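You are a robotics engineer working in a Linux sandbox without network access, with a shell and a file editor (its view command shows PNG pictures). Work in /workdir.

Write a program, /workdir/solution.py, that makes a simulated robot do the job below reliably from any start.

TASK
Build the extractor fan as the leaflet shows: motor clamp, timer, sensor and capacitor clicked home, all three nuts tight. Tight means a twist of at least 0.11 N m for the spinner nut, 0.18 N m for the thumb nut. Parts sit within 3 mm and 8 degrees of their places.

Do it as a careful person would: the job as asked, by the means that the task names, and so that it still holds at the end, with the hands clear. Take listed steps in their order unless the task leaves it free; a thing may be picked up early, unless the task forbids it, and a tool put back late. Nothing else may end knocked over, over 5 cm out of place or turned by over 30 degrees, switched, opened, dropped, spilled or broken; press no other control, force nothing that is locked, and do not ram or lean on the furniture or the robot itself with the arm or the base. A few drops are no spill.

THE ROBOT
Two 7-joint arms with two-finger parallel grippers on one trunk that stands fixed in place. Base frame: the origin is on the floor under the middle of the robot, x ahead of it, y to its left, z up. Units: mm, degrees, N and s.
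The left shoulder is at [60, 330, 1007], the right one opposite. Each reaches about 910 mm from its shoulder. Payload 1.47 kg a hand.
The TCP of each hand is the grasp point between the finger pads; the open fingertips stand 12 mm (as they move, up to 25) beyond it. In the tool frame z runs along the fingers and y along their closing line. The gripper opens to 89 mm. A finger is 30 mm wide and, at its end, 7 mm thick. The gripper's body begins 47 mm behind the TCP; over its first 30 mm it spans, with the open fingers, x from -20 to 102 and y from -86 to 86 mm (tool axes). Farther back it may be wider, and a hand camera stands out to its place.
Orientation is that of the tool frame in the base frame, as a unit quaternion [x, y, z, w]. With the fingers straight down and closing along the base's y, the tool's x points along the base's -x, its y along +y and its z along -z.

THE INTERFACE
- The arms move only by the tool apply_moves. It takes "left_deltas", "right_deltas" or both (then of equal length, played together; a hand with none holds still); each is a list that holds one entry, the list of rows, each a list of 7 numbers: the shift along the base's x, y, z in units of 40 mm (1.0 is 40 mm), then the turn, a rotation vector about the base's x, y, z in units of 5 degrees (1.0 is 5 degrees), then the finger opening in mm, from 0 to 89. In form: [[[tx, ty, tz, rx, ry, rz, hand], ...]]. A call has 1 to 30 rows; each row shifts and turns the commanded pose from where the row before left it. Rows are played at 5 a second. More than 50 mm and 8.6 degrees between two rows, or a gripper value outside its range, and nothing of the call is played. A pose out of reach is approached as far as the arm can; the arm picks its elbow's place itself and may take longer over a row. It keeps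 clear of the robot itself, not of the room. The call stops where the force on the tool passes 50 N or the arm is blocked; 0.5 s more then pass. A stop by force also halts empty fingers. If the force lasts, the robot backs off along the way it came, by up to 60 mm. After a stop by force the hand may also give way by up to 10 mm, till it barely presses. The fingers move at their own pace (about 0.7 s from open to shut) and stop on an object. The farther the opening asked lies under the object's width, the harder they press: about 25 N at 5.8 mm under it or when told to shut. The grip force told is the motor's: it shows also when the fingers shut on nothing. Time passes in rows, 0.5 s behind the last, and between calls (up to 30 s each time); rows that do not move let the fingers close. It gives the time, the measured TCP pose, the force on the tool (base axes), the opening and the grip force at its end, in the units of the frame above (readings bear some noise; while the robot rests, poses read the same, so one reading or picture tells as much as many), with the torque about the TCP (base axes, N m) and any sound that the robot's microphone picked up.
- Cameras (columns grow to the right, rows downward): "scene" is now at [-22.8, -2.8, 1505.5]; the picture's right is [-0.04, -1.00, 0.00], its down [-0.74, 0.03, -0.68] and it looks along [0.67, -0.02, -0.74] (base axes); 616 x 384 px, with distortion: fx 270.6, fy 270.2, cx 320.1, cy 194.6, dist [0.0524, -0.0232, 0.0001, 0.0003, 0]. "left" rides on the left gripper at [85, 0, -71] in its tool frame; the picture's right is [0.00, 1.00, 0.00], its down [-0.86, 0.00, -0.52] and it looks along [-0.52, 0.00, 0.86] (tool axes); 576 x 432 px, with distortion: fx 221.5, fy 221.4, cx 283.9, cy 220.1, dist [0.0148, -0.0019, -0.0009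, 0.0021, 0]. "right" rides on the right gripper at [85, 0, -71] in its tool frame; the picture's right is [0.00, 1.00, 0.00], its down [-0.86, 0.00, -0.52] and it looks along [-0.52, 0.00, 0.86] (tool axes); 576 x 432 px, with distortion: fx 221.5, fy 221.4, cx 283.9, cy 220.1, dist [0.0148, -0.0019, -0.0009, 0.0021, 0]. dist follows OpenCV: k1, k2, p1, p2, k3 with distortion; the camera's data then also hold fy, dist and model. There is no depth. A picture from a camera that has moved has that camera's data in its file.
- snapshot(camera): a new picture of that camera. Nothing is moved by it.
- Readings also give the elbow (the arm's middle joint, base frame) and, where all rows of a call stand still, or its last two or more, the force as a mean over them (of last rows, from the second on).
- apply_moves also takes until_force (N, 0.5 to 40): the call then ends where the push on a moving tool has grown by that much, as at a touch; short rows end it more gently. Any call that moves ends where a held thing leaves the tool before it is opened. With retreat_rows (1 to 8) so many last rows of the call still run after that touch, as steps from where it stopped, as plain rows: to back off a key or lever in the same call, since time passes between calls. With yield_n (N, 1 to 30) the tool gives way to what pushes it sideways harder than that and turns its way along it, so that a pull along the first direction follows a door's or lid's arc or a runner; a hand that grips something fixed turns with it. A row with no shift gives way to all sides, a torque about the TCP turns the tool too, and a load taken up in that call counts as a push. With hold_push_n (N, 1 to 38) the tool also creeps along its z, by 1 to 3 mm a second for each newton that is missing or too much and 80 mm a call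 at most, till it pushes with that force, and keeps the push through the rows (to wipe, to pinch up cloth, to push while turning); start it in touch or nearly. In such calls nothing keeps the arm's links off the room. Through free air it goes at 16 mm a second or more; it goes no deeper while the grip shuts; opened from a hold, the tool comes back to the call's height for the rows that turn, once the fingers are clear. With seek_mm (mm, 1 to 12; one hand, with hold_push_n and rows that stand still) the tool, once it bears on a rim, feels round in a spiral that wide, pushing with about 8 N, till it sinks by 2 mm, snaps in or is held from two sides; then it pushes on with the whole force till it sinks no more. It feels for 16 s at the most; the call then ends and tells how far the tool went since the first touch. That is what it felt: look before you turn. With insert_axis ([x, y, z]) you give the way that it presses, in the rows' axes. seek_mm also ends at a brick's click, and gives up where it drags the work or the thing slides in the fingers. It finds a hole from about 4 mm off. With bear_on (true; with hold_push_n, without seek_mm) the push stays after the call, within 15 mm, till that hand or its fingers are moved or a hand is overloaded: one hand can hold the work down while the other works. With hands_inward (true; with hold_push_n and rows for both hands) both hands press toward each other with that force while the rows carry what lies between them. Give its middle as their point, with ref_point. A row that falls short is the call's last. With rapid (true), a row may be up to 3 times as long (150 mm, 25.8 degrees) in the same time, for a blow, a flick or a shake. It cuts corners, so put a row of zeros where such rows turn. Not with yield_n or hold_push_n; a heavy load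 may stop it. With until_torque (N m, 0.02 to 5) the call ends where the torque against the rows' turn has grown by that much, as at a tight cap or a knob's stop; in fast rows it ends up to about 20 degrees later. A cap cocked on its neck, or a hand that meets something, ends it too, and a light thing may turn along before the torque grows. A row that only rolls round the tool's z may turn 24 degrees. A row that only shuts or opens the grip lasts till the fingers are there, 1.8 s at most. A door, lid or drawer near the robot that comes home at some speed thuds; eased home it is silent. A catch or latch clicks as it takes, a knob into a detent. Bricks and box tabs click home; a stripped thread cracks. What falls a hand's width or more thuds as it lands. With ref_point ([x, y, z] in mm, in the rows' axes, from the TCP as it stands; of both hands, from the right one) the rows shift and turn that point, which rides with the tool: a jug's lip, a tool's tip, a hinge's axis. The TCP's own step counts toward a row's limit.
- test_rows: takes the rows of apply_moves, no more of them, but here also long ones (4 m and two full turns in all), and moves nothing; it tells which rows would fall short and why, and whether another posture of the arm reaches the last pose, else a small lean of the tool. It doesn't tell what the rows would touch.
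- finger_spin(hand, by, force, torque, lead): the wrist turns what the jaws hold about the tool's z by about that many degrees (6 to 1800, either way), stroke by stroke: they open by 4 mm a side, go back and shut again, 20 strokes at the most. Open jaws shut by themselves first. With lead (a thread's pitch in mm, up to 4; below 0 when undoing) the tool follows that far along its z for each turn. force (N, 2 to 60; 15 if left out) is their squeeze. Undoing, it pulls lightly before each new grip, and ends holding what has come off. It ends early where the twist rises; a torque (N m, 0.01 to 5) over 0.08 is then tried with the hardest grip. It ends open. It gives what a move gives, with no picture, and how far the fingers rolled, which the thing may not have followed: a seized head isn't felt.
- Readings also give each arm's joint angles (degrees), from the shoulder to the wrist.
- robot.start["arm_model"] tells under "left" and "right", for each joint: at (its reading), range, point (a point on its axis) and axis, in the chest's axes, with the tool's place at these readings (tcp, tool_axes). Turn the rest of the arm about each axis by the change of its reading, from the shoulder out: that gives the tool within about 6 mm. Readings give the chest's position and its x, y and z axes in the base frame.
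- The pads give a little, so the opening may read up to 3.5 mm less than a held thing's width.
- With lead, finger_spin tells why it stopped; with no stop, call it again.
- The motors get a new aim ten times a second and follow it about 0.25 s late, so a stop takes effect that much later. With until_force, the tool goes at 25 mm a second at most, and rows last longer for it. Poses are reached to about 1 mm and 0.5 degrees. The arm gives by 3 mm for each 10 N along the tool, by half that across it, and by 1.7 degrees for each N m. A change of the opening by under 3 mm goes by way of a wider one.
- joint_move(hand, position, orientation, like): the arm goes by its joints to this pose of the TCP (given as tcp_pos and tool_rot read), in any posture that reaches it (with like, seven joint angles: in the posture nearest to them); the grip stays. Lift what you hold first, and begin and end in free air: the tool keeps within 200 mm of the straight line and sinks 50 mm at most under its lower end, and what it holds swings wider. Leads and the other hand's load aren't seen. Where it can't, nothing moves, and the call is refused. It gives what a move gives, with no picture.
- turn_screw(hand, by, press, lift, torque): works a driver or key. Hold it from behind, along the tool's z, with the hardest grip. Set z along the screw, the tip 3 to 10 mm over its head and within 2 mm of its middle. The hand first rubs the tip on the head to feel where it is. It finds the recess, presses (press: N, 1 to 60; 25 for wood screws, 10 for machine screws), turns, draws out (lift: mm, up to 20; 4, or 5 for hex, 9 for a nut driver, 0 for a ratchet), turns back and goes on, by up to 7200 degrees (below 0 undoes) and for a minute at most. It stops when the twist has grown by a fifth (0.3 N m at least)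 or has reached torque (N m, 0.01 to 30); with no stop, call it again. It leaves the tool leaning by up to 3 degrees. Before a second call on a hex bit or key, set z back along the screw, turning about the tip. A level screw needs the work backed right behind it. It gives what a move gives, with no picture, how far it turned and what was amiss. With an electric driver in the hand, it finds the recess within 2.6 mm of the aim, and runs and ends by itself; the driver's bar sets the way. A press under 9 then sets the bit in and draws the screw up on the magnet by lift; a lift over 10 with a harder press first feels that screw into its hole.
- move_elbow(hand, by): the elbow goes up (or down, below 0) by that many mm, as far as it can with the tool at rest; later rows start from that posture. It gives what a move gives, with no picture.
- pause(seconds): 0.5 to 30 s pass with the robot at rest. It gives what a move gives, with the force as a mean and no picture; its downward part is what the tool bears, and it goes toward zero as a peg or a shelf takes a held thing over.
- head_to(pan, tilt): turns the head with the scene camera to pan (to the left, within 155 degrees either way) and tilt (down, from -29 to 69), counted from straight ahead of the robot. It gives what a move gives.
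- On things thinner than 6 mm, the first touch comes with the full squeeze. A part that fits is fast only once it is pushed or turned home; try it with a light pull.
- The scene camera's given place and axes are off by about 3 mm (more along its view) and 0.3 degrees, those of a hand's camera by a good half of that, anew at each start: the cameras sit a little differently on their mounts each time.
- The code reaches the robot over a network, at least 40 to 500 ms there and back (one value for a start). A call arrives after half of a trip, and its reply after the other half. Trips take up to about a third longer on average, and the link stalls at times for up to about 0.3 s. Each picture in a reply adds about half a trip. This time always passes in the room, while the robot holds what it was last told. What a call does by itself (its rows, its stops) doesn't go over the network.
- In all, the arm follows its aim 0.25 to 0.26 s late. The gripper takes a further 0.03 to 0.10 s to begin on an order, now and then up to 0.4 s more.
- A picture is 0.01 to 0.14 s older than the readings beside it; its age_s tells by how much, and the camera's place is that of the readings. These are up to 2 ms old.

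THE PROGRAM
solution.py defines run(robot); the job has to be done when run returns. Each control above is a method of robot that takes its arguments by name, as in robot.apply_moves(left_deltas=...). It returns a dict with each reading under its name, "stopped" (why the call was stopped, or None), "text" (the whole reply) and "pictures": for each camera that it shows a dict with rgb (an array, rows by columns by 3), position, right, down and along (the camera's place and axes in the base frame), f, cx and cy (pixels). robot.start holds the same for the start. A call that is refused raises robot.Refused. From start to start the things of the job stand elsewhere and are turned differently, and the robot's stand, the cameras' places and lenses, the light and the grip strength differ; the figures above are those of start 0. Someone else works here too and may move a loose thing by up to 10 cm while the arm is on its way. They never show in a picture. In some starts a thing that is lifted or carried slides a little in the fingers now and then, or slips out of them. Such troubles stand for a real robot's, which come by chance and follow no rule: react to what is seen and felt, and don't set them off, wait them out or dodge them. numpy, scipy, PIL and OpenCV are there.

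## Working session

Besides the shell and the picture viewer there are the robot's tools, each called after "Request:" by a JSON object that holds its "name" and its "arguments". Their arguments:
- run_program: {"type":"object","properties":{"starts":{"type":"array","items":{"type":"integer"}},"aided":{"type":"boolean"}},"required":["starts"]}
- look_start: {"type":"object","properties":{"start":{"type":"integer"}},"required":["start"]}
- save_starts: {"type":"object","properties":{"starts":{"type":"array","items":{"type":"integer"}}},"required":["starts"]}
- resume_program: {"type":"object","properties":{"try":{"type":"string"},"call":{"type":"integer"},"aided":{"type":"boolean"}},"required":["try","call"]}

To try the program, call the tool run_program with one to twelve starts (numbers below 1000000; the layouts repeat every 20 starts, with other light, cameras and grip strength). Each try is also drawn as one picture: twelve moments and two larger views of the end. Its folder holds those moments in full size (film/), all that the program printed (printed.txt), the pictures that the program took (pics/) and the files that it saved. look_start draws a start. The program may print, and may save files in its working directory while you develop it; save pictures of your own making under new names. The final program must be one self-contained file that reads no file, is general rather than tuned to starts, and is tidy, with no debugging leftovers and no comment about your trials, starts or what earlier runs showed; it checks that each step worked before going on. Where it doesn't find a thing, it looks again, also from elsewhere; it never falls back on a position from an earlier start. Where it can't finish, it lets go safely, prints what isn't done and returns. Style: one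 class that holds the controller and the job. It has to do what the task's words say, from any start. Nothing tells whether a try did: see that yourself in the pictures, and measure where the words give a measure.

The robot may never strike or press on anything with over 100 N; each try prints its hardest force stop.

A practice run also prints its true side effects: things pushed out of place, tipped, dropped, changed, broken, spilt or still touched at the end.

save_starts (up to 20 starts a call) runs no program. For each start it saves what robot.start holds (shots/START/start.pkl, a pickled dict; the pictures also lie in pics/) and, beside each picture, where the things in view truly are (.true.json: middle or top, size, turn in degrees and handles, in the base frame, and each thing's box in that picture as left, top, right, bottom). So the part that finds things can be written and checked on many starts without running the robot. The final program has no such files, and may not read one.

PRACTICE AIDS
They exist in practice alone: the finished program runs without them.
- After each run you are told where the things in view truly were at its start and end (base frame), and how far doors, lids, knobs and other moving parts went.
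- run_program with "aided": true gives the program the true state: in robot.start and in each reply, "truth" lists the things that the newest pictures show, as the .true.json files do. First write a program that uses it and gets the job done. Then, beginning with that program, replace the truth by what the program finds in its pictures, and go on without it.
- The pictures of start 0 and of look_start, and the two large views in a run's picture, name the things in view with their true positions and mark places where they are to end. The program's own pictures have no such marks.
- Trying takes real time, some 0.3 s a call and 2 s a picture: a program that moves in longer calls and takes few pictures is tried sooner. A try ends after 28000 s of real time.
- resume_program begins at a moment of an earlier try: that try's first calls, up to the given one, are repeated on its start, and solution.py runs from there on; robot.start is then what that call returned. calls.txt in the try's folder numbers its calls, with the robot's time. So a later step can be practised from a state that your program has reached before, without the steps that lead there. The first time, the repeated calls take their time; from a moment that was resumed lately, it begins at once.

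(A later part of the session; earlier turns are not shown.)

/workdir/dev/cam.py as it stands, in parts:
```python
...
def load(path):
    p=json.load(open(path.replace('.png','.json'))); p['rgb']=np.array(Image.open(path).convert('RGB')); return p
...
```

View /workdir/dev/t.png

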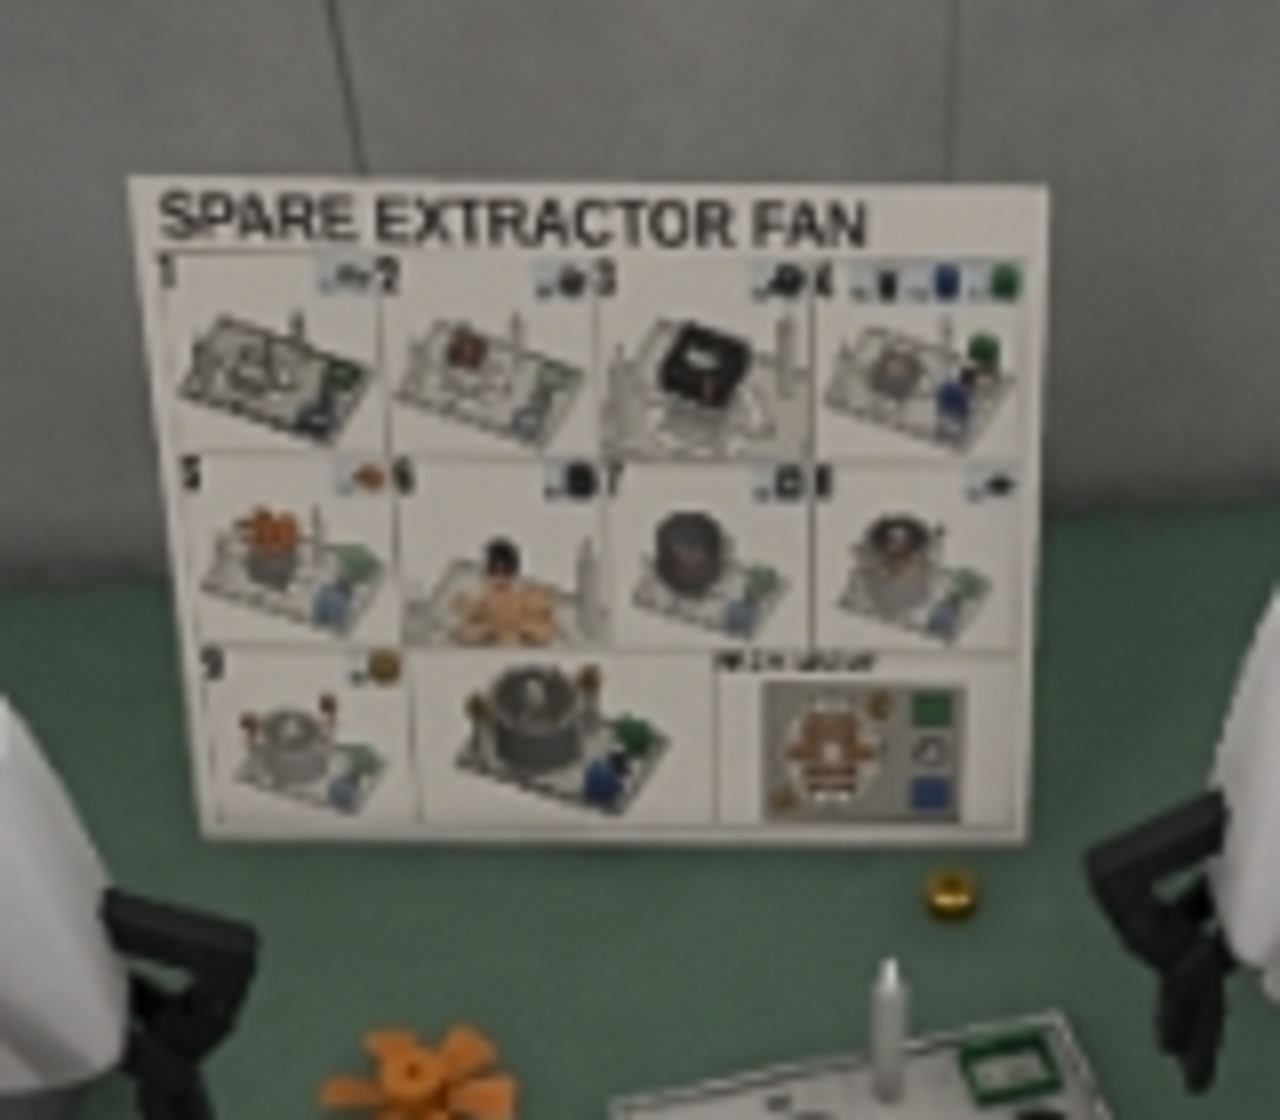

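```bash
cd /workdir; cat > dev/base.py <<'E'
import numpy as np, cv2, pickle, time
from scipy.spatial.transform import Rotation as Rot
DOWN=Rot.from_quat([0,1,0,0])
def down(yaw,pitch=0): return Rot.from_euler('z',yaw,degrees=True)*Rot.from_euler('y',-pitch,degrees=True)*DOWN
class Dev:
    def __init__(s,robot):
        s.r=robot; s.last=robot.start; s.n=0
        s.open={h:min(89,robot.start[h+'_opening']) for h in ('left','right')}
    def pos(s,h): return np.array(s.last[h+'_tcp_pos'],float)
    def rot(s,h): return Rot.from_quat(s.last[h+'_tool_rot'])
    def yaw(s,h):
        y=s.rot(h).apply([0,1,0]); return np.degrees(np.arctan2(-y[0],y[1]))
    def show(s,h,tag=''):
        L=s.last
        print(tag,'t',L['t'],'p',L[h+'_tcp_pos'],'yaw %.1f'%s.yaw(h),'F',L[h+'_force'],'M',L[h+'_moment'],'o',L[h+'_opening'],L[h+'_gripper_force'],'q',L[h+'_joint angles'],'stop',L['stopped'],'pics',list(L.get('pictures',{})))
    def rows(s,h,rows,**k):
        s.last=s.r.apply_moves(**{h+'_deltas':[[list(map(float,r)) for r in rows]]},**k); return s.last
    def go(s,h,p=None,R=None,o=None,step=40,still=1,**k):
        p=s.pos(h) if p is None else np.array(p,float); R=s.rot(h) if R is None else R
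        if o is not None: s.open[h]=o
        d=p-s.pos(h); w=(R*s.rot(h).inv()).as_rotvec(degrees=True)
        n=int(max(1,np.ceil(np.linalg.norm(d)/step),np.ceil(np.linalg.norm(w)/8)))
        rows=[[*(d/n/40),*(w/n/5),s.open[h]]]*n+[[0]*6+[s.open[h]]]*still
        for i in range(0,len(rows),30): s.rows(h,rows[i:i+30],**k)
        return s.last
    def snap(s,c,name):
        r=s.r.snapshot(camera=c); p=r['pictures'][c]
        pickle.dump({'pic':p,'read':{k:v for k,v in r.items() if k!='pictures'},'last':{k:v for k,v in s.last.items() if k!='pictures'}},open(name+'.pkl','wb')); return p
    def view(s,h,target,dist,yaw,pitch,name,off=(0,0)):
        R=down(yaw,pitch); al=R.apply([-.5185,0,.855])
        c=np.array(target,float)-al*dist+R.apply([-.855,0,-.5185])*off[0]
        s.go(h,c-R.apply([85,0,-71]),R); s.show(h,name); return s.snap(h,name)
E
cat dev/base.py > solution.py; cat >> solution.py <<'E'
def run(robot):
    d=Dev(robot); print([a for a in dir(robot) if not a.startswith('_')])
    d.go('right',[400,-400,1050]); print(d.last['text']); d.show('right')
    b=np.array([849,19,740.]); t=np.array([975,-5,1012.]); side=np.array([.109,.994,0])
    d.go('left',[500,150,1050],down(-6,35))
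    for i,v in enumerate((.85,.55,.3)):
        for j,u in enumerate((140,0,-140) if i%2==0 else (-140,0,140)):
            d.view('left',b+(t-b)*v+side*u,160,-6,35 if i<2 else 25,f'leaf{i}{j}',off=(15,0))
    d.go('left',[550,150,1000],down(0))
    r=robot.snapshot(camera='scene'); print(r.keys(), r['text'])
    for yaw in (0,-60,60):
        d.view('left',[597,-96,745],230,yaw,-10,f'h{yaw}',off=(40,0))
    for n,p in dict(motor=[466,268,770],clamp=[509,88,755],spin=[564,221,750],imp=[677,109,750],duct=[704,316,790]).items():
        d.go('left',d.pos('left')*[1,1,0]+[0,0,920])
        d.view('left',p,170,0,0,n+'0',off=(20,0))
        d.view('left',p,170,-40,20,n+'1',off=(20,0))
    d.go('left',[450,350,1050],down(0))
    for n,p in dict(cap=[634,-500,760],sens=[714,-583,760],timer=[546,-345,760],nut=[516,-405,750],grille=[747,-359,750]).items():
        d.go('right',d.pos('right')*[1,1,0]+[0,0,920])
        d.view('right',p,160,0,0,n+'0',off=(20,0))
        d.view('right',p,160,-40,20,n+'1',off=(20,0))
    d.go('right',[450,-350,1050],down(0))
E
```

```text
(no output)
```

Request:
{"name": "run_program", "arguments": {"starts": [2], "aided": true}}

```text
start 2: the program ran to its end; ended at 97 s after 80 calls; force stops 0; side effects: none; picture: runs/003_start2/film.png
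truly, at the start (base frame, mm): fan housing middle [597.0, -96.0, 787.0], turned -82.0 degrees; fan motor middle [466.0, 268.0, 770.0], turned 4.0 degrees; impeller middle [677.0, 109.0, 751.0], turned -101.0 degrees; duct ring middle [704.0, 316.0, 775.0], turned -166.0 degrees; fan grille middle [747.0, -359.0, 751.0], turned 88.0 degrees; motor clamp middle [509.0, 88.0, 753.0], turned -68.0 degrees; timer module middle [546.0, -345.0, 758.0], turned -72.0 degrees; humidity sensor middle [714.0, -583.0, 758.0], turned -154.0 degrees; capacitor middle [634.0, -500.0, 760.0], turned 55.0 degrees; spinner nut middle [564.0, 221.0, 748.0], turned -133.0 degrees; thumb nut middle [776.0, -155.0, 748.0], turned 93.0 degrees; thumb nut middle [516.0, -405.0, 748.0], turned -29.0 degrees
truly, at the end (base frame, mm): fan housing middle [597.0, -96.0, 787.0], turned -82.0 degrees; fan motor middle [466.0, 268.0, 770.0], turned 4.0 degrees; impeller middle [677.0, 109.0, 751.0], turned -101.0 degrees; duct ring middle [704.0, 316.0, 775.0], turned -166.0 degrees; fan grille middle [747.0, -359.0, 751.0], turned 88.0 degrees; motor clamp middle [509.0, 88.0, 753.0], turned -68.0 degrees; timer module middle [546.0, -345.0, 758.0], turned -72.0 degrees; humidity sensor middle [714.0, -583.0, 758.0], turned -154.0 degrees; capacitor middle [634.0, -500.0, 760.0], turned 55.0 degrees; spinner nut middle [564.0, 221.0, 748.0], turned -133.0 degrees; thumb nut middle [776.0, -155.0, 748.0], turned 93.0 degrees; thumb nut middle [516.0, -405.0, 748.0], turned -29.0 degrees
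3, 231.0, 835.7] yaw -40.3 F [0.2, -0.9, 0.1] M [-0.02, 0.01, 0.0] o 88.6 0.0 q [-69.5, 44.8, 77.5, 131.3, -61.2, 34.1, -171.8] stop None pics []
imp0 t 50.6 p [691.6, 110.9, 834.5] yaw 0.2 F [-0.4, -0.4, 0.6] M [0.03, 0.02, 0.02] o 88.6 0.0 q [-11.0, 61.8, 56.2, 65.8, -49.1, 75.6, -139.3] stop None pics []
imp1 t 52.9 p [663.4, 117.3, 836.3] yaw -39.9 F [-0.7, -0.5, -0.6] M [0.03, -0.02, 0.02] o 88.6 0.1 q [-35.7, 57.1, 67.1, 100.2, -63.5, 45.8, -166.4] stop None pics []
duct0 t 56.7 p [718.1, 315.2, 872.8] yaw -0.2 F [0.4, -0.3, 0.4] M [0.0, 0.02, 0.0] o 88.6 0.1 q [-31.4, 58.1, 59.4, 68.1, -48.3, 78.3, -157.0] stop None pics []
duct1 t 59.0 p [695.3, 323.2, 876.4] yaw -32.3 F [0.3, -0.5, -0.3] M [0.02, 0.0, 0.0] o 88.6 0.0 q [-56.0, 94.0, 105.6, 93.8, -93.6, 88.5, -175.4] stop None pics []
cap0 t 65.7 p [652.8, -499.8, 836.8] yaw -0.0 F [0.0, -0.3, -0.5] M [-0.01, 0.0, 0.03] o 88.6 0.1 q [119.6, -59.8, -112.1, 84.8, -56.4, 73.9, -166.5] stop None pics []
cap1 t 68.0 p [626.2, -495.2, 838.3] yaw -39.9 F [-0.4, 0.2, -0.3] M [0.01, -0.04, 0.0] o 88.6 0.0 q [109.8, -43.4, -115.8, 111.5, -70.1, 48.0, -109.3] stop None pics []
sens0 t 72.3 p [723.5, -576.0, 843.7] yaw -4.3 F [0.2, -0.3, -0.8] M [0.01, 0.0, -0.01] o 88.6 0.0 q [133.6, -77.4, -100.6, 48.2, -74.6, 88.8, -175.1] stop None pics []
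sens1 t 74.5 p [707.9, -578.5, 838.9] yaw -39.5 F [0.2, -0.8, 0.1] M [0.01, 0.01, 0.01] o 88.6 0.2 q [114.1, -72.8, -101.0, 83.7, -88.8, 70.1, -121.4] stop None pics []
timer0 t 78.7 p [565.7, -345.2, 837.3] yaw -0.3 F [-0.4, 0.4, 0.4] M [-0.01, -0.03, -0.02] o 88.6 0.1 q [110.3, -70.1, -90.2, 113.0, -71.8, 82.2, -137.6] stop None pics []
timer1 t 81.7 p [539.7, -339.9, 838.5] yaw -39.9 F [-0.3, -0.1, -0.6] M [-0.01, 0.01, -0.01] o 88.6 0.0 q [103.1, -60.4, -88.9, 131.5, -86.9, 73.1, -82.8] stop None pics []
nut0 t 85.4 p [534.7, -405.3, 825.0] yaw 0.1 F [-0.3, -0.3, 0.2] M [-0.01, 0.0, 0.0] o 88.6 0.0 q [98.9, -71.9, -89.3, 119.1, -74.0, 81.8, -143.1] stop None pics []
nut1 t 87.7 p [510.7, -399.6, 827.9] yaw -40.2 F [0.0, -0.5, 0.3] M [-0.02, 0.01, -0.02] o 88.6 0.0 q [89.8, -64.2, -87.3, 138.0, -91.2, 72.1, -88.0] stop None pics []
grille0 t 91.8 p [767.6, -357.9, 825.7] yaw 0.3 F [-0.3, -0.7, 1.0] M [-0.01, 0.0, -0.02] o 88.6 0.0 q [154.9, -79.7, -100.7, 42.8, -75.3, 90.3, -163.5] stop None pics []
grille1 t 94.1 p [740.3, -354.3, 828.0] yaw -40.2 F [0.4, 0.2, -0.4] M [0.01, -0.01, 0.01] o 88.6 0.1 q [136.0, -70.1, -104.4, 83.9, -88.2, 74.0, -99.8] stop None pics []
```

```bash
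cd /workdir; ls runs/003_start2 runs/003_start2/*/ | head -150 | tr '\n' ' '; head -c 6000 runs/003_start2/printed.txt; head -20 runs/003_start2/calls.txt
```

```text
runs/003_start2: calls.txt cap0.pkl cap1.pkl clamp0.pkl clamp1.pkl duct0.pkl duct1.pkl film film.png grille0.pkl grille1.pkl h-60.pkl h0.pkl h60.pkl imp0.pkl imp1.pkl leaf00.pkl leaf01.pkl leaf02.pkl leaf10.pkl leaf11.pkl leaf12.pkl leaf20.pkl leaf21.pkl leaf22.pkl motor0.pkl motor1.pkl nut0.pkl nut1.pkl pics printed.txt sens0.pkl sens1.pkl solution.py spin0.pkl spin1.pkl timer0.pkl timer1.pkl  runs/003_start2/film/: 00_0s.png 01_13s.png 02_20s.png 03_27s.png 04_35s.png 05_47s.png 06_53s.png 07_66s.png 08_72s.png 09_86s.png 10_92s.png 11_97s.png  runs/003_start2/pics/: 000_left.json 000_left.png 000_right.json 000_right.png 000_scene.json 000_scene.png 005_left.json 005_left.png 007_left.json 007_left.png 009_left.json 009_left.png 011_left.json 011_left.png 014_left.json 014_left.png 016_left.json 016_left.png 018_left.json 018_left.png 020_left.json 020_left.png 022_left.json 022_left.png 025_scene.json 025_scene.png 027_left.json 027_left.png 029_left.json 029_left.png 032_left.json 032_left.png 035_left.json 035_left.png 038_left.json 038_left.png 041_left.json 041_left.png 044_left.json 044_left.png 047_left.json 047_left.png 050_left.json 050_left.png 053_left.json 053_left.png 056_left.json 056_left.png 059_left.json 059_left.png 062_left.json 062_left.png 067_right.json 067_right.png 069_right.json 069_right.png 073_right.json 073_right.png 075_right.json 075_right.png 079_right.json 079_right.png 081_right.json 081_right.png 085_right.json 085_right.png 087_right.json 087_right.png 091_right.json 091_right.png 093_right.json 093_right.png ['Refused', 'start']
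t: 1.9
left_tcp_pos: [423.0, 187.4, 1013.0]
left_tool_rot: [0.0, 1.0, 0.0, 0.0]
left_force: [-0.3, 0.1, 0.0]
left_moment: [0.0, 0.01, 0.0]
left_opening: 88.6
left_gripper_force: 0.1
left_joint angles: [38.6, -17.5, -15.2, 126.5, -4.8, 70.4, -154.4]
left_elbow: [37.0, 364.9, 1303.0]
right_tcp_pos: [400.6, -399.2, 1051.5]
right_tool_rot: [0.0, 1.0, 0.0, 0.0]
right_force: [0.7, -0.5, 0.9]
right_moment: [-0.01, -0.02, -0.01]
right_opening: 88.6
right_gripper_force: 0.2
right_joint angles: [63.2, -50.5, -49.6, 124.9, -35.9, 92.6, -155.4]
right_elbow: [2.4, -528.2, 1219.1]
right joints allow a turn about the tool's z of: [360.0, -60.0]
chest position: [0.0, -0.0, 1007.0]
chest axes: [[1.0, -0.0001, 0.0], [0.0001, 1.0, 0.0], [0.0, 0.0, 1.0]]
head pan, tilt: [-7.3, 51.4]
 t 1.9 p [400.6, -399.2, 1051.5] yaw -0.0 F [0.7, -0.5, 0.9] M [-0.01, -0.02, -0.01] o 88.6 0.2 q [63.2, -50.5, -49.6, 124.9, -35.9, 92.6, -155.4] stop None pics []
leaf00 t 7.2 p [860.4, 142.4, 1042.8] yaw -5.9 F [0.2, 0.9, -0.6] M [-0.01, -0.01, 0.03] o 88.6 0.1 q [16.0, 63.2, -7.6, 21.6, 1.7, 60.5, -171.8] stop None pics []
leaf01 t 9.0 p [860.4, 142.4, 1042.5] yaw -5.9 F [0.3, 0.3, -0.1] M [0.01, 0.0, -0.04] o 88.6 0.1 q [15.8, 64.2, -7.6, 19.8, 1.7, 61.3, -171.7] stop None pics []
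leaf02 t 10.4 p [860.2, 138.1, 1041.5] yaw -6.0 F [0.1, -0.3, -0.4] M [0.02, 0.05, 0.02] o 88.6 0.1 q [16.3, 63.4, -7.7, 21.6, 1.5, 60.3, -171.4] stop None pics []
leaf10 t 11.5 p [858.8, 127.6, 1036.9] yaw -5.9 F [0.1, -0.1, -1.3] M [0.05, -0.02, -0.01] o 88.6 0.0 q [17.3, 61.9, -7.1, 25.1, 0.2, 58.3, -170.2] stop None pics []
leaf11 t 12.6 p [859.1, 124.5, 1034.6] yaw -5.9 F [-1.4, 0.7, 0.2] M [0.0, 0.04, -0.03] o 88.6 0.0 q [17.5, 61.5, -6.8, 26.2, -0.3, 57.4, -169.8] stop None pics []
leaf12 t 13.8 p [862.2, 127.0, 1025.4] yaw -5.9 F [0.4, 0.2, -0.4] M [0.01, 0.0, 0.02] o 88.6 0.0 q [17.0, 63.5, -6.5, 24.1, -0.2, 57.7, -170.0] stop None pics []
leaf20 t 15.2 p [864.0, 131.7, 1003.2] yaw -5.9 F [0.0, -0.1, 0.5] M [-0.01, 0.01, -0.01] o 88.6 0.0 q [16.0, 68.0, -5.6, 18.7, 0.0, 59.9, -170.5] stop None pics []
leaf21 t 16.2 p [863.0, 130.1, 1001.7] yaw -5.9 F [0.3, 0.8, -0.6] M [-0.02, -0.01, 0.01] o 88.6 0.0 q [16.2, 67.3, -5.6, 20.0, 0.0, 59.6, -170.4] stop None pics []
leaf22 t 17.3 p [861.6, 121.3, 997.3] yaw -6.1 F [0.3, 0.2, 0.5] M [-0.02, -0.01, -0.03] o 88.6 0.0 q [17.0, 67.0, -5.8, 21.2, -0.3, 58.8, -169.5] stop None pics []
dict_keys(['stopped', 'text', 'taken', 'truth', 'pictures']) taken
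h0 t 22.8 p [611.4, -60.9, 905.6] yaw -0.1 F [0.2, -0.1, -0.2] M [0.02, 0.01, 0.02] o 88.6 0.2 q [32.9, 66.2, 2.9, 23.2, 2.2, 97.7, -145.6] stop None pics []
h-60 t 23.9 p [610.3, -60.9, 905.2] yaw -1.2 F [0.2, -0.2, -0.6] M [0.0, 0.03, 0.02] o 88.6 0.0 q [32.7, 64.6, 3.6, 26.2, 1.5, 96.5, -146.5] stop None pics []
h60 t 26.6 p [609.4, -72.0, 889.4] yaw 60.4 F [0.4, -0.3, -0.5] M [0.03, -0.03, -0.02] o 88.6 0.1 q [33.4, 47.5, -0.8, 60.9, 11.1, 71.3, -90.4] stop None pics []
motor0 t 30.9 p [481.7, 266.8, 854.4] yaw -0.3 F [-0.2, 0.0, -0.2] M [0.01, -0.01, 0.0] o 88.6 0.0 q [13.2, 1.4, -4.7, 135.6, 0.3, 42.9, -172.1] stop None pics []
motor1 t 35.1 p [453.5, 279.2, 855.0] yaw -39.9 F [-0.6, -0.4, -0.6] M [0.01, 0.02, -0.01] o 88.6 0.1 q [-101.3, 51.6, 98.6, 150.5, -65.1, 41.3, -173.2] stop None pics []
clamp0 t 38.6 p [522.7, 86.4, 839.9] yaw -0.1 F [-0.2, 0.5, 0.1] M [-0.03, 0.0, 0.01] o 88.6 0.2 q [-30.1, 40.1, 66.6, 111.7, -43.8, 58.6, -123.1] stop None pics []
clamp1 t 40.9 p [497.7, 98.3, 839.5] yaw -39.7 F [-0.7, -1.0, -0.5] M [-0.01, -0.02, -0.01] o 88.6 0.0 q [-52.4, 36.9, 77.5, 134.1, -64.4, 31.4, -148.7] stop None pics []
spin0 t 44.6 p [577.0, 219.3, 832.9] yaw -0.2 F [-0.3, -0.3, -1.3] M [-0.02, 0.02, 0.01] o 88.6 0.0 q [-43.6, 41.3, 64.8, 110.3, -44.5, 58.7, -138.6] stop None pics []
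spin1 t 46.9 p [552.3, 231.0, 835.7] yaw -40.3 F [0.2, -0.9, 0.1] M [-0.02, 0.01, 0.0] o 88.6 0.0 q [-69.5, 44.8, 77.5, 131.3, -61.2, 34.1, -171.8] stop None pics []
imp0 t 50.6 p [691.6, 110.9, 834.5] yaw 0.2 F [-0.4, -0.4, 0.6] M [0.03, 0.02, 0.02] o 88.6 0.0 q [-11.0, 61.8, 56.2, 65.8, -49.1, 75.6, -139.3] stop None pics []
imp1 t 52.9 p [663.4, 117.3, 836.3] yaw -39.9 F [-0.7, -0.5, -0.6] M [0.03, -0.02, 0.02] o 88.6 0.1 q [-35.7, 57.1, 67.1, 100.2, -63.5, 45.8, -166.4] stop None pics []
duct0 t 56.7 p [718.1, 315.2, 872.8] yaw -0.2 F [0.4, -0.3, 0.4] M [0.0, 0.02, 0.0] o 88.6 0.1 q [-31.4, 58.1, 59.4, 68.1, -48.3, 78.3, -157.0] stop None pics []
duct1 t 59.0 p [695.3, 323.2, 876.4] yaw -32.3 F [0.3, -0.5, -0.3] M [0.02, 0.0, 0.0] o 88.6 0.0 q [-56.0, 94.0, 105.6, 93.8, -93.6, 88.5, -175.4] stop None pics []
cap0 t 65.7 p [652.8, -499.8, 836.8] yaw -0.0 F [0.0, -0.3, -0.5] M [-0.01, 0.0, 0.03] o 88.6 0.1 q [119.6, -59.8, -112.1, 84.8, -56.4, 73.9, -166.5] stop None pics []
cap1 t 68.0 p [626.2, -495.2, 838.3] yaw -39.9 F [-0.4, 0.2, -0.3] M [0.01, -0.04, 0.0] o 88.6 0.0 q [109.8, -43.4, -115.8, 111.5, -70.1, 48.0, -109.3] stop None pics []
sens0 t 72.3 p [723.5, -576.0, 843.7] yaw -4.3 F [0.2, -0.3, -0.8] M [0.01, 0.0, -0.01] o 88.6 0.0 q [133.6, -77.4, -100.6, 48.2, -74.6, 88.8, -175.1] stop None pics []
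sens1 t 74.5 p [707.9, -578.5, 838.9] yaw -39.5 F [0.2, -0.8, 0.1] M [0.01, 0.01, 0.01] o 88.6 0.2 q [114.1, -72.8, -101.0, 83.7, -88.8, 70.1, -121.4] stop None pics []
timer0 t 78.7 p [565.7, -345.2, 837.3] yaw -0.3 F [-0.4, 0.4, 0.4] M [-0.01, -0.03, -0.02] o 88.6 0.1 q [110.3, -70.1, -90.2, 113.0, -71.8, 82.2, -137.6] stop None pics []
timer1 t 81.7 p [539.7, -339.9, 838.5] yaw -39.9 F [-0.3, -0.1, -0.6] M [-0.01, 0.01, -0.01] o 88.6 0.0 q [103.1, -60.4, -88.9, 131.5, -86.9, 73.1, -82.8] stop None pics []
nut0 t 85.4 p [534.7, -405.3, 825.0] yaw 0.1 F [-0.3, -0.3, 0.2] M [-0.01, 0.0, 0.0] o 88.6 0.0 q [98.9, -71.9, -89.3, 119.1, -74.0, 81.8, -143.1] stop None pics []
nut1 t 87.7 p [510.7, -399.6, 827.9] yaw -40.2 F [0.0, -0.5, 0.3] M [-0.02, 0.01, -0.02] o 88.6 0.0 q [89.8, -64.2, -87.3, 138.0, -91.2, 72.1, -88.0] stop None pics []
1 1.9 s apply_moves
2 3.7 s apply_moves
3 7.2 s apply_moves
4 7.3 s snapshot
5 9.0 s apply_moves
6 9.1 s snapshot
7 10.4 s apply_moves
8 10.5 s snapshot
9 11.5 s apply_moves
10 11.6 s snapshot
11 12.6 s apply_moves
12 12.7 s snapshot
13 13.8 s apply_moves
14 13.9 s snapshot
15 15.2 s apply_moves
16 15.3 s snapshot
17 16.2 s apply_moves
18 16.4 s snapshot
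19 17.3 s apply_moves
20 17.5 s snapshot
```

```bash
cd /workdir; cat > dev/mont.py <<'E'
import sys,pickle,numpy as np,cv2
from PIL import Image
def ld(f):
    if f.endswith('.pkl'):
        d=pickle.load(open(f,'rb')); return d['pic']['rgb']
    return np.array(Image.open(f).convert('RGB'))
def mont(files,out,cols=2,crop=None,scale=1,gamma=1,rot=False):
    ims=[]
    for f in files:
        im=ld(f) if isinstance(f,str) else f
        if crop: im=im[crop[1]:crop[3],crop[0]:crop[2]]
        if rot: im=im[::-1,::-1]
        if scale!=1: im=cv2.resize(np.ascontiguousarray(im),None,fx=scale,fy=scale,interpolation=cv2.INTER_CUBIC if scale>1 else cv2.INTER_AREA)
        if gamma!=1: im=(255*(im/255.)**gamma).astype(np.uint8)
        im=np.ascontiguousarray(im)
        if isinstance(f,str): cv2.putText(im,f.split('/')[-1][:-4],(3,14),0,.45,(255,255,0),1)
        ims.append(im)
    H=max(i.shape[0] for i in ims); W=max(i.shape[1] for i in ims)
    ims=[np.pad(i,((0,H-i.shape[0]),(0,W-i.shape[1]),(0,0))) for i in ims]
    while len(ims)%cols: ims.append(np.zeros_like(ims[0]))
    Image.fromarray(np.vstack([np.hstack(ims[i:i+cols]) for i in range(0,len(ims),cols)])).save(out)
E
cd dev; python3 -c "
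from mont import *
R='../runs/003_start2/'
mont([R+'leaf22.pkl'],'t.png',1,scale=2.6,rot=True)
mont([R+'h0.pkl',R+'h60.pkl'],'t2.png',2,crop=(130,40,450,330),scale=3)
"
```

```text
(no output)
```

View /workdir/dev/t.png

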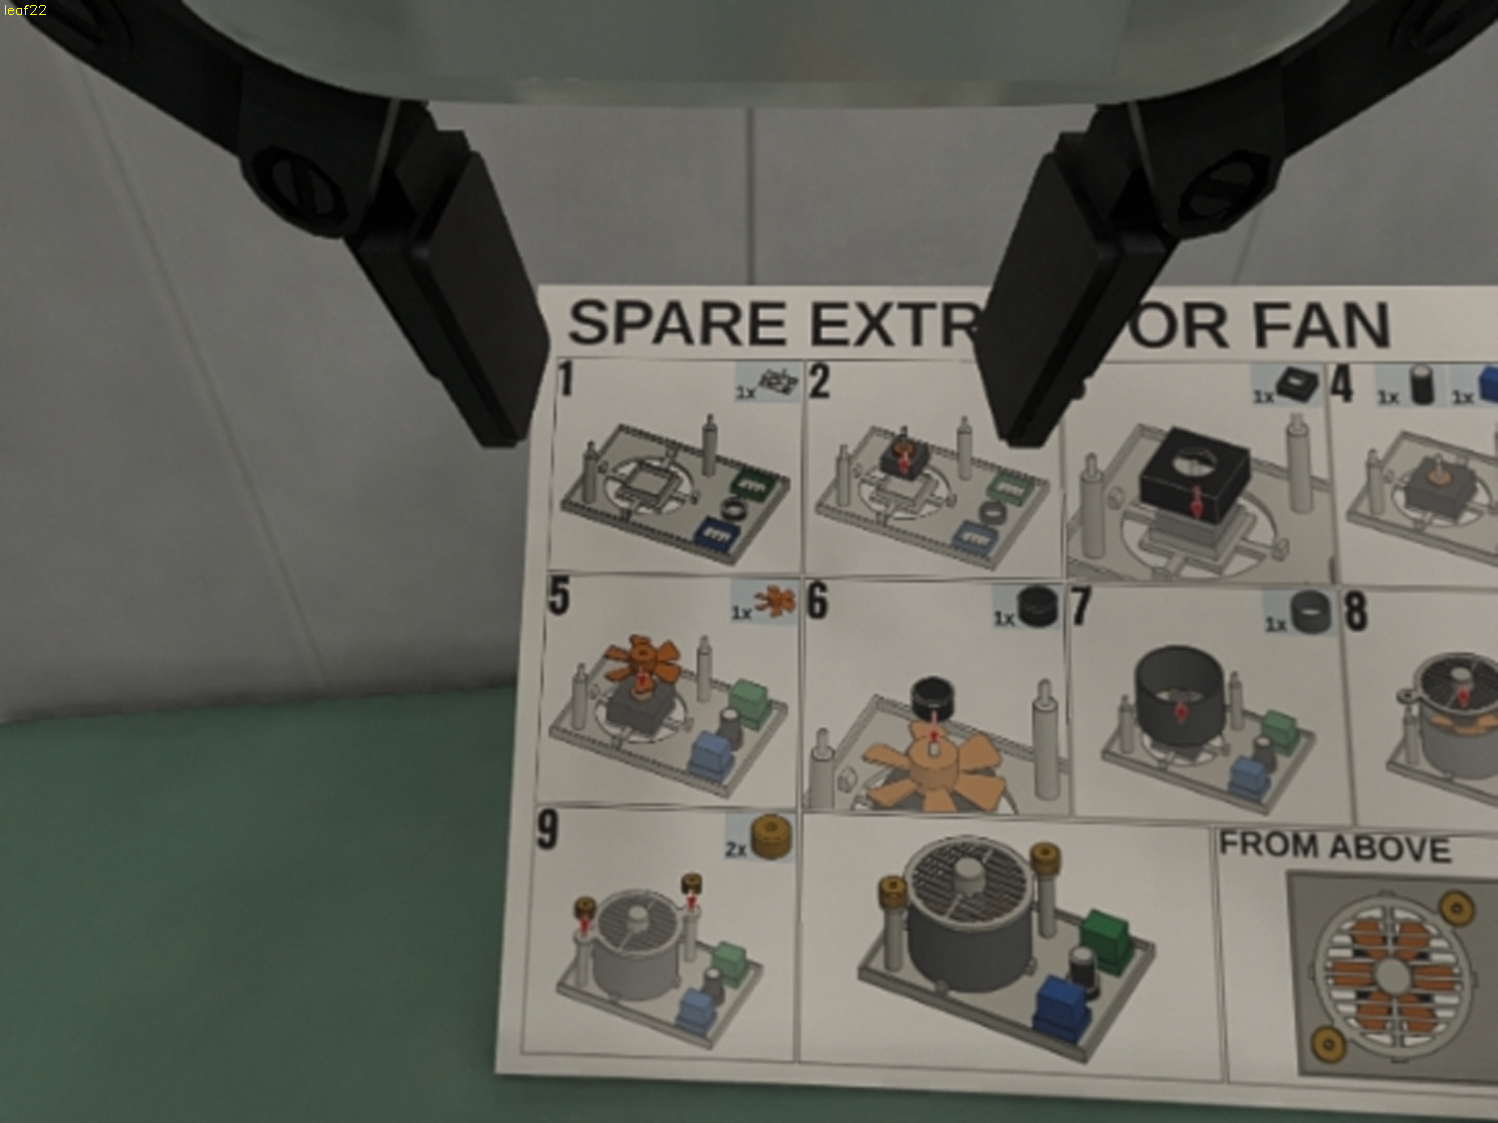

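View /workdir/dev/t2.png

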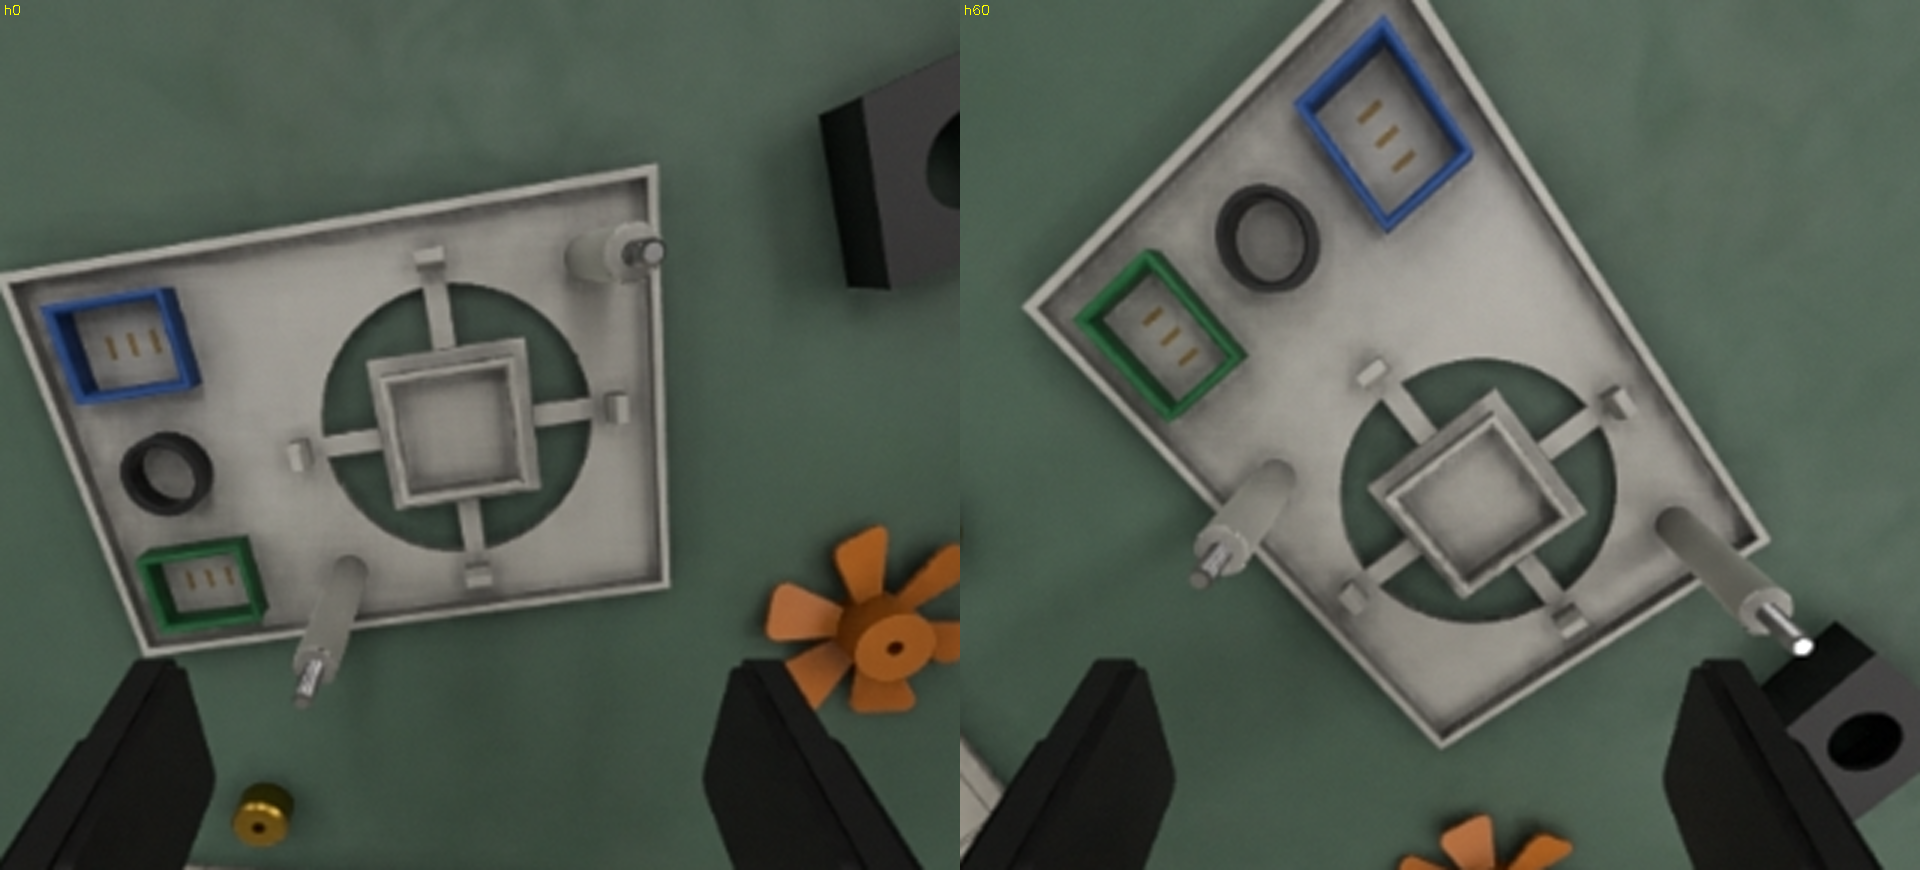

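```bash
cd /workdir/dev; python3 -c "
from mont import *
R='../runs/003_start2/'
mont([R+n+k+'.pkl' for n in 'motor clamp spin imp cap sens timer nut'.split() for k in '01'],'t.png',4,crop=(219,130,349,250),scale=3.7,gamma=.65,rot=True)
mont([R+n+k+'.pkl' for n in 'duct grille'.split() for k in '01'],'t2.png',2,crop=(170,90,400,290),scale=3.5,gamma=.7,rot=True)
"
```

```text
(no output)
```

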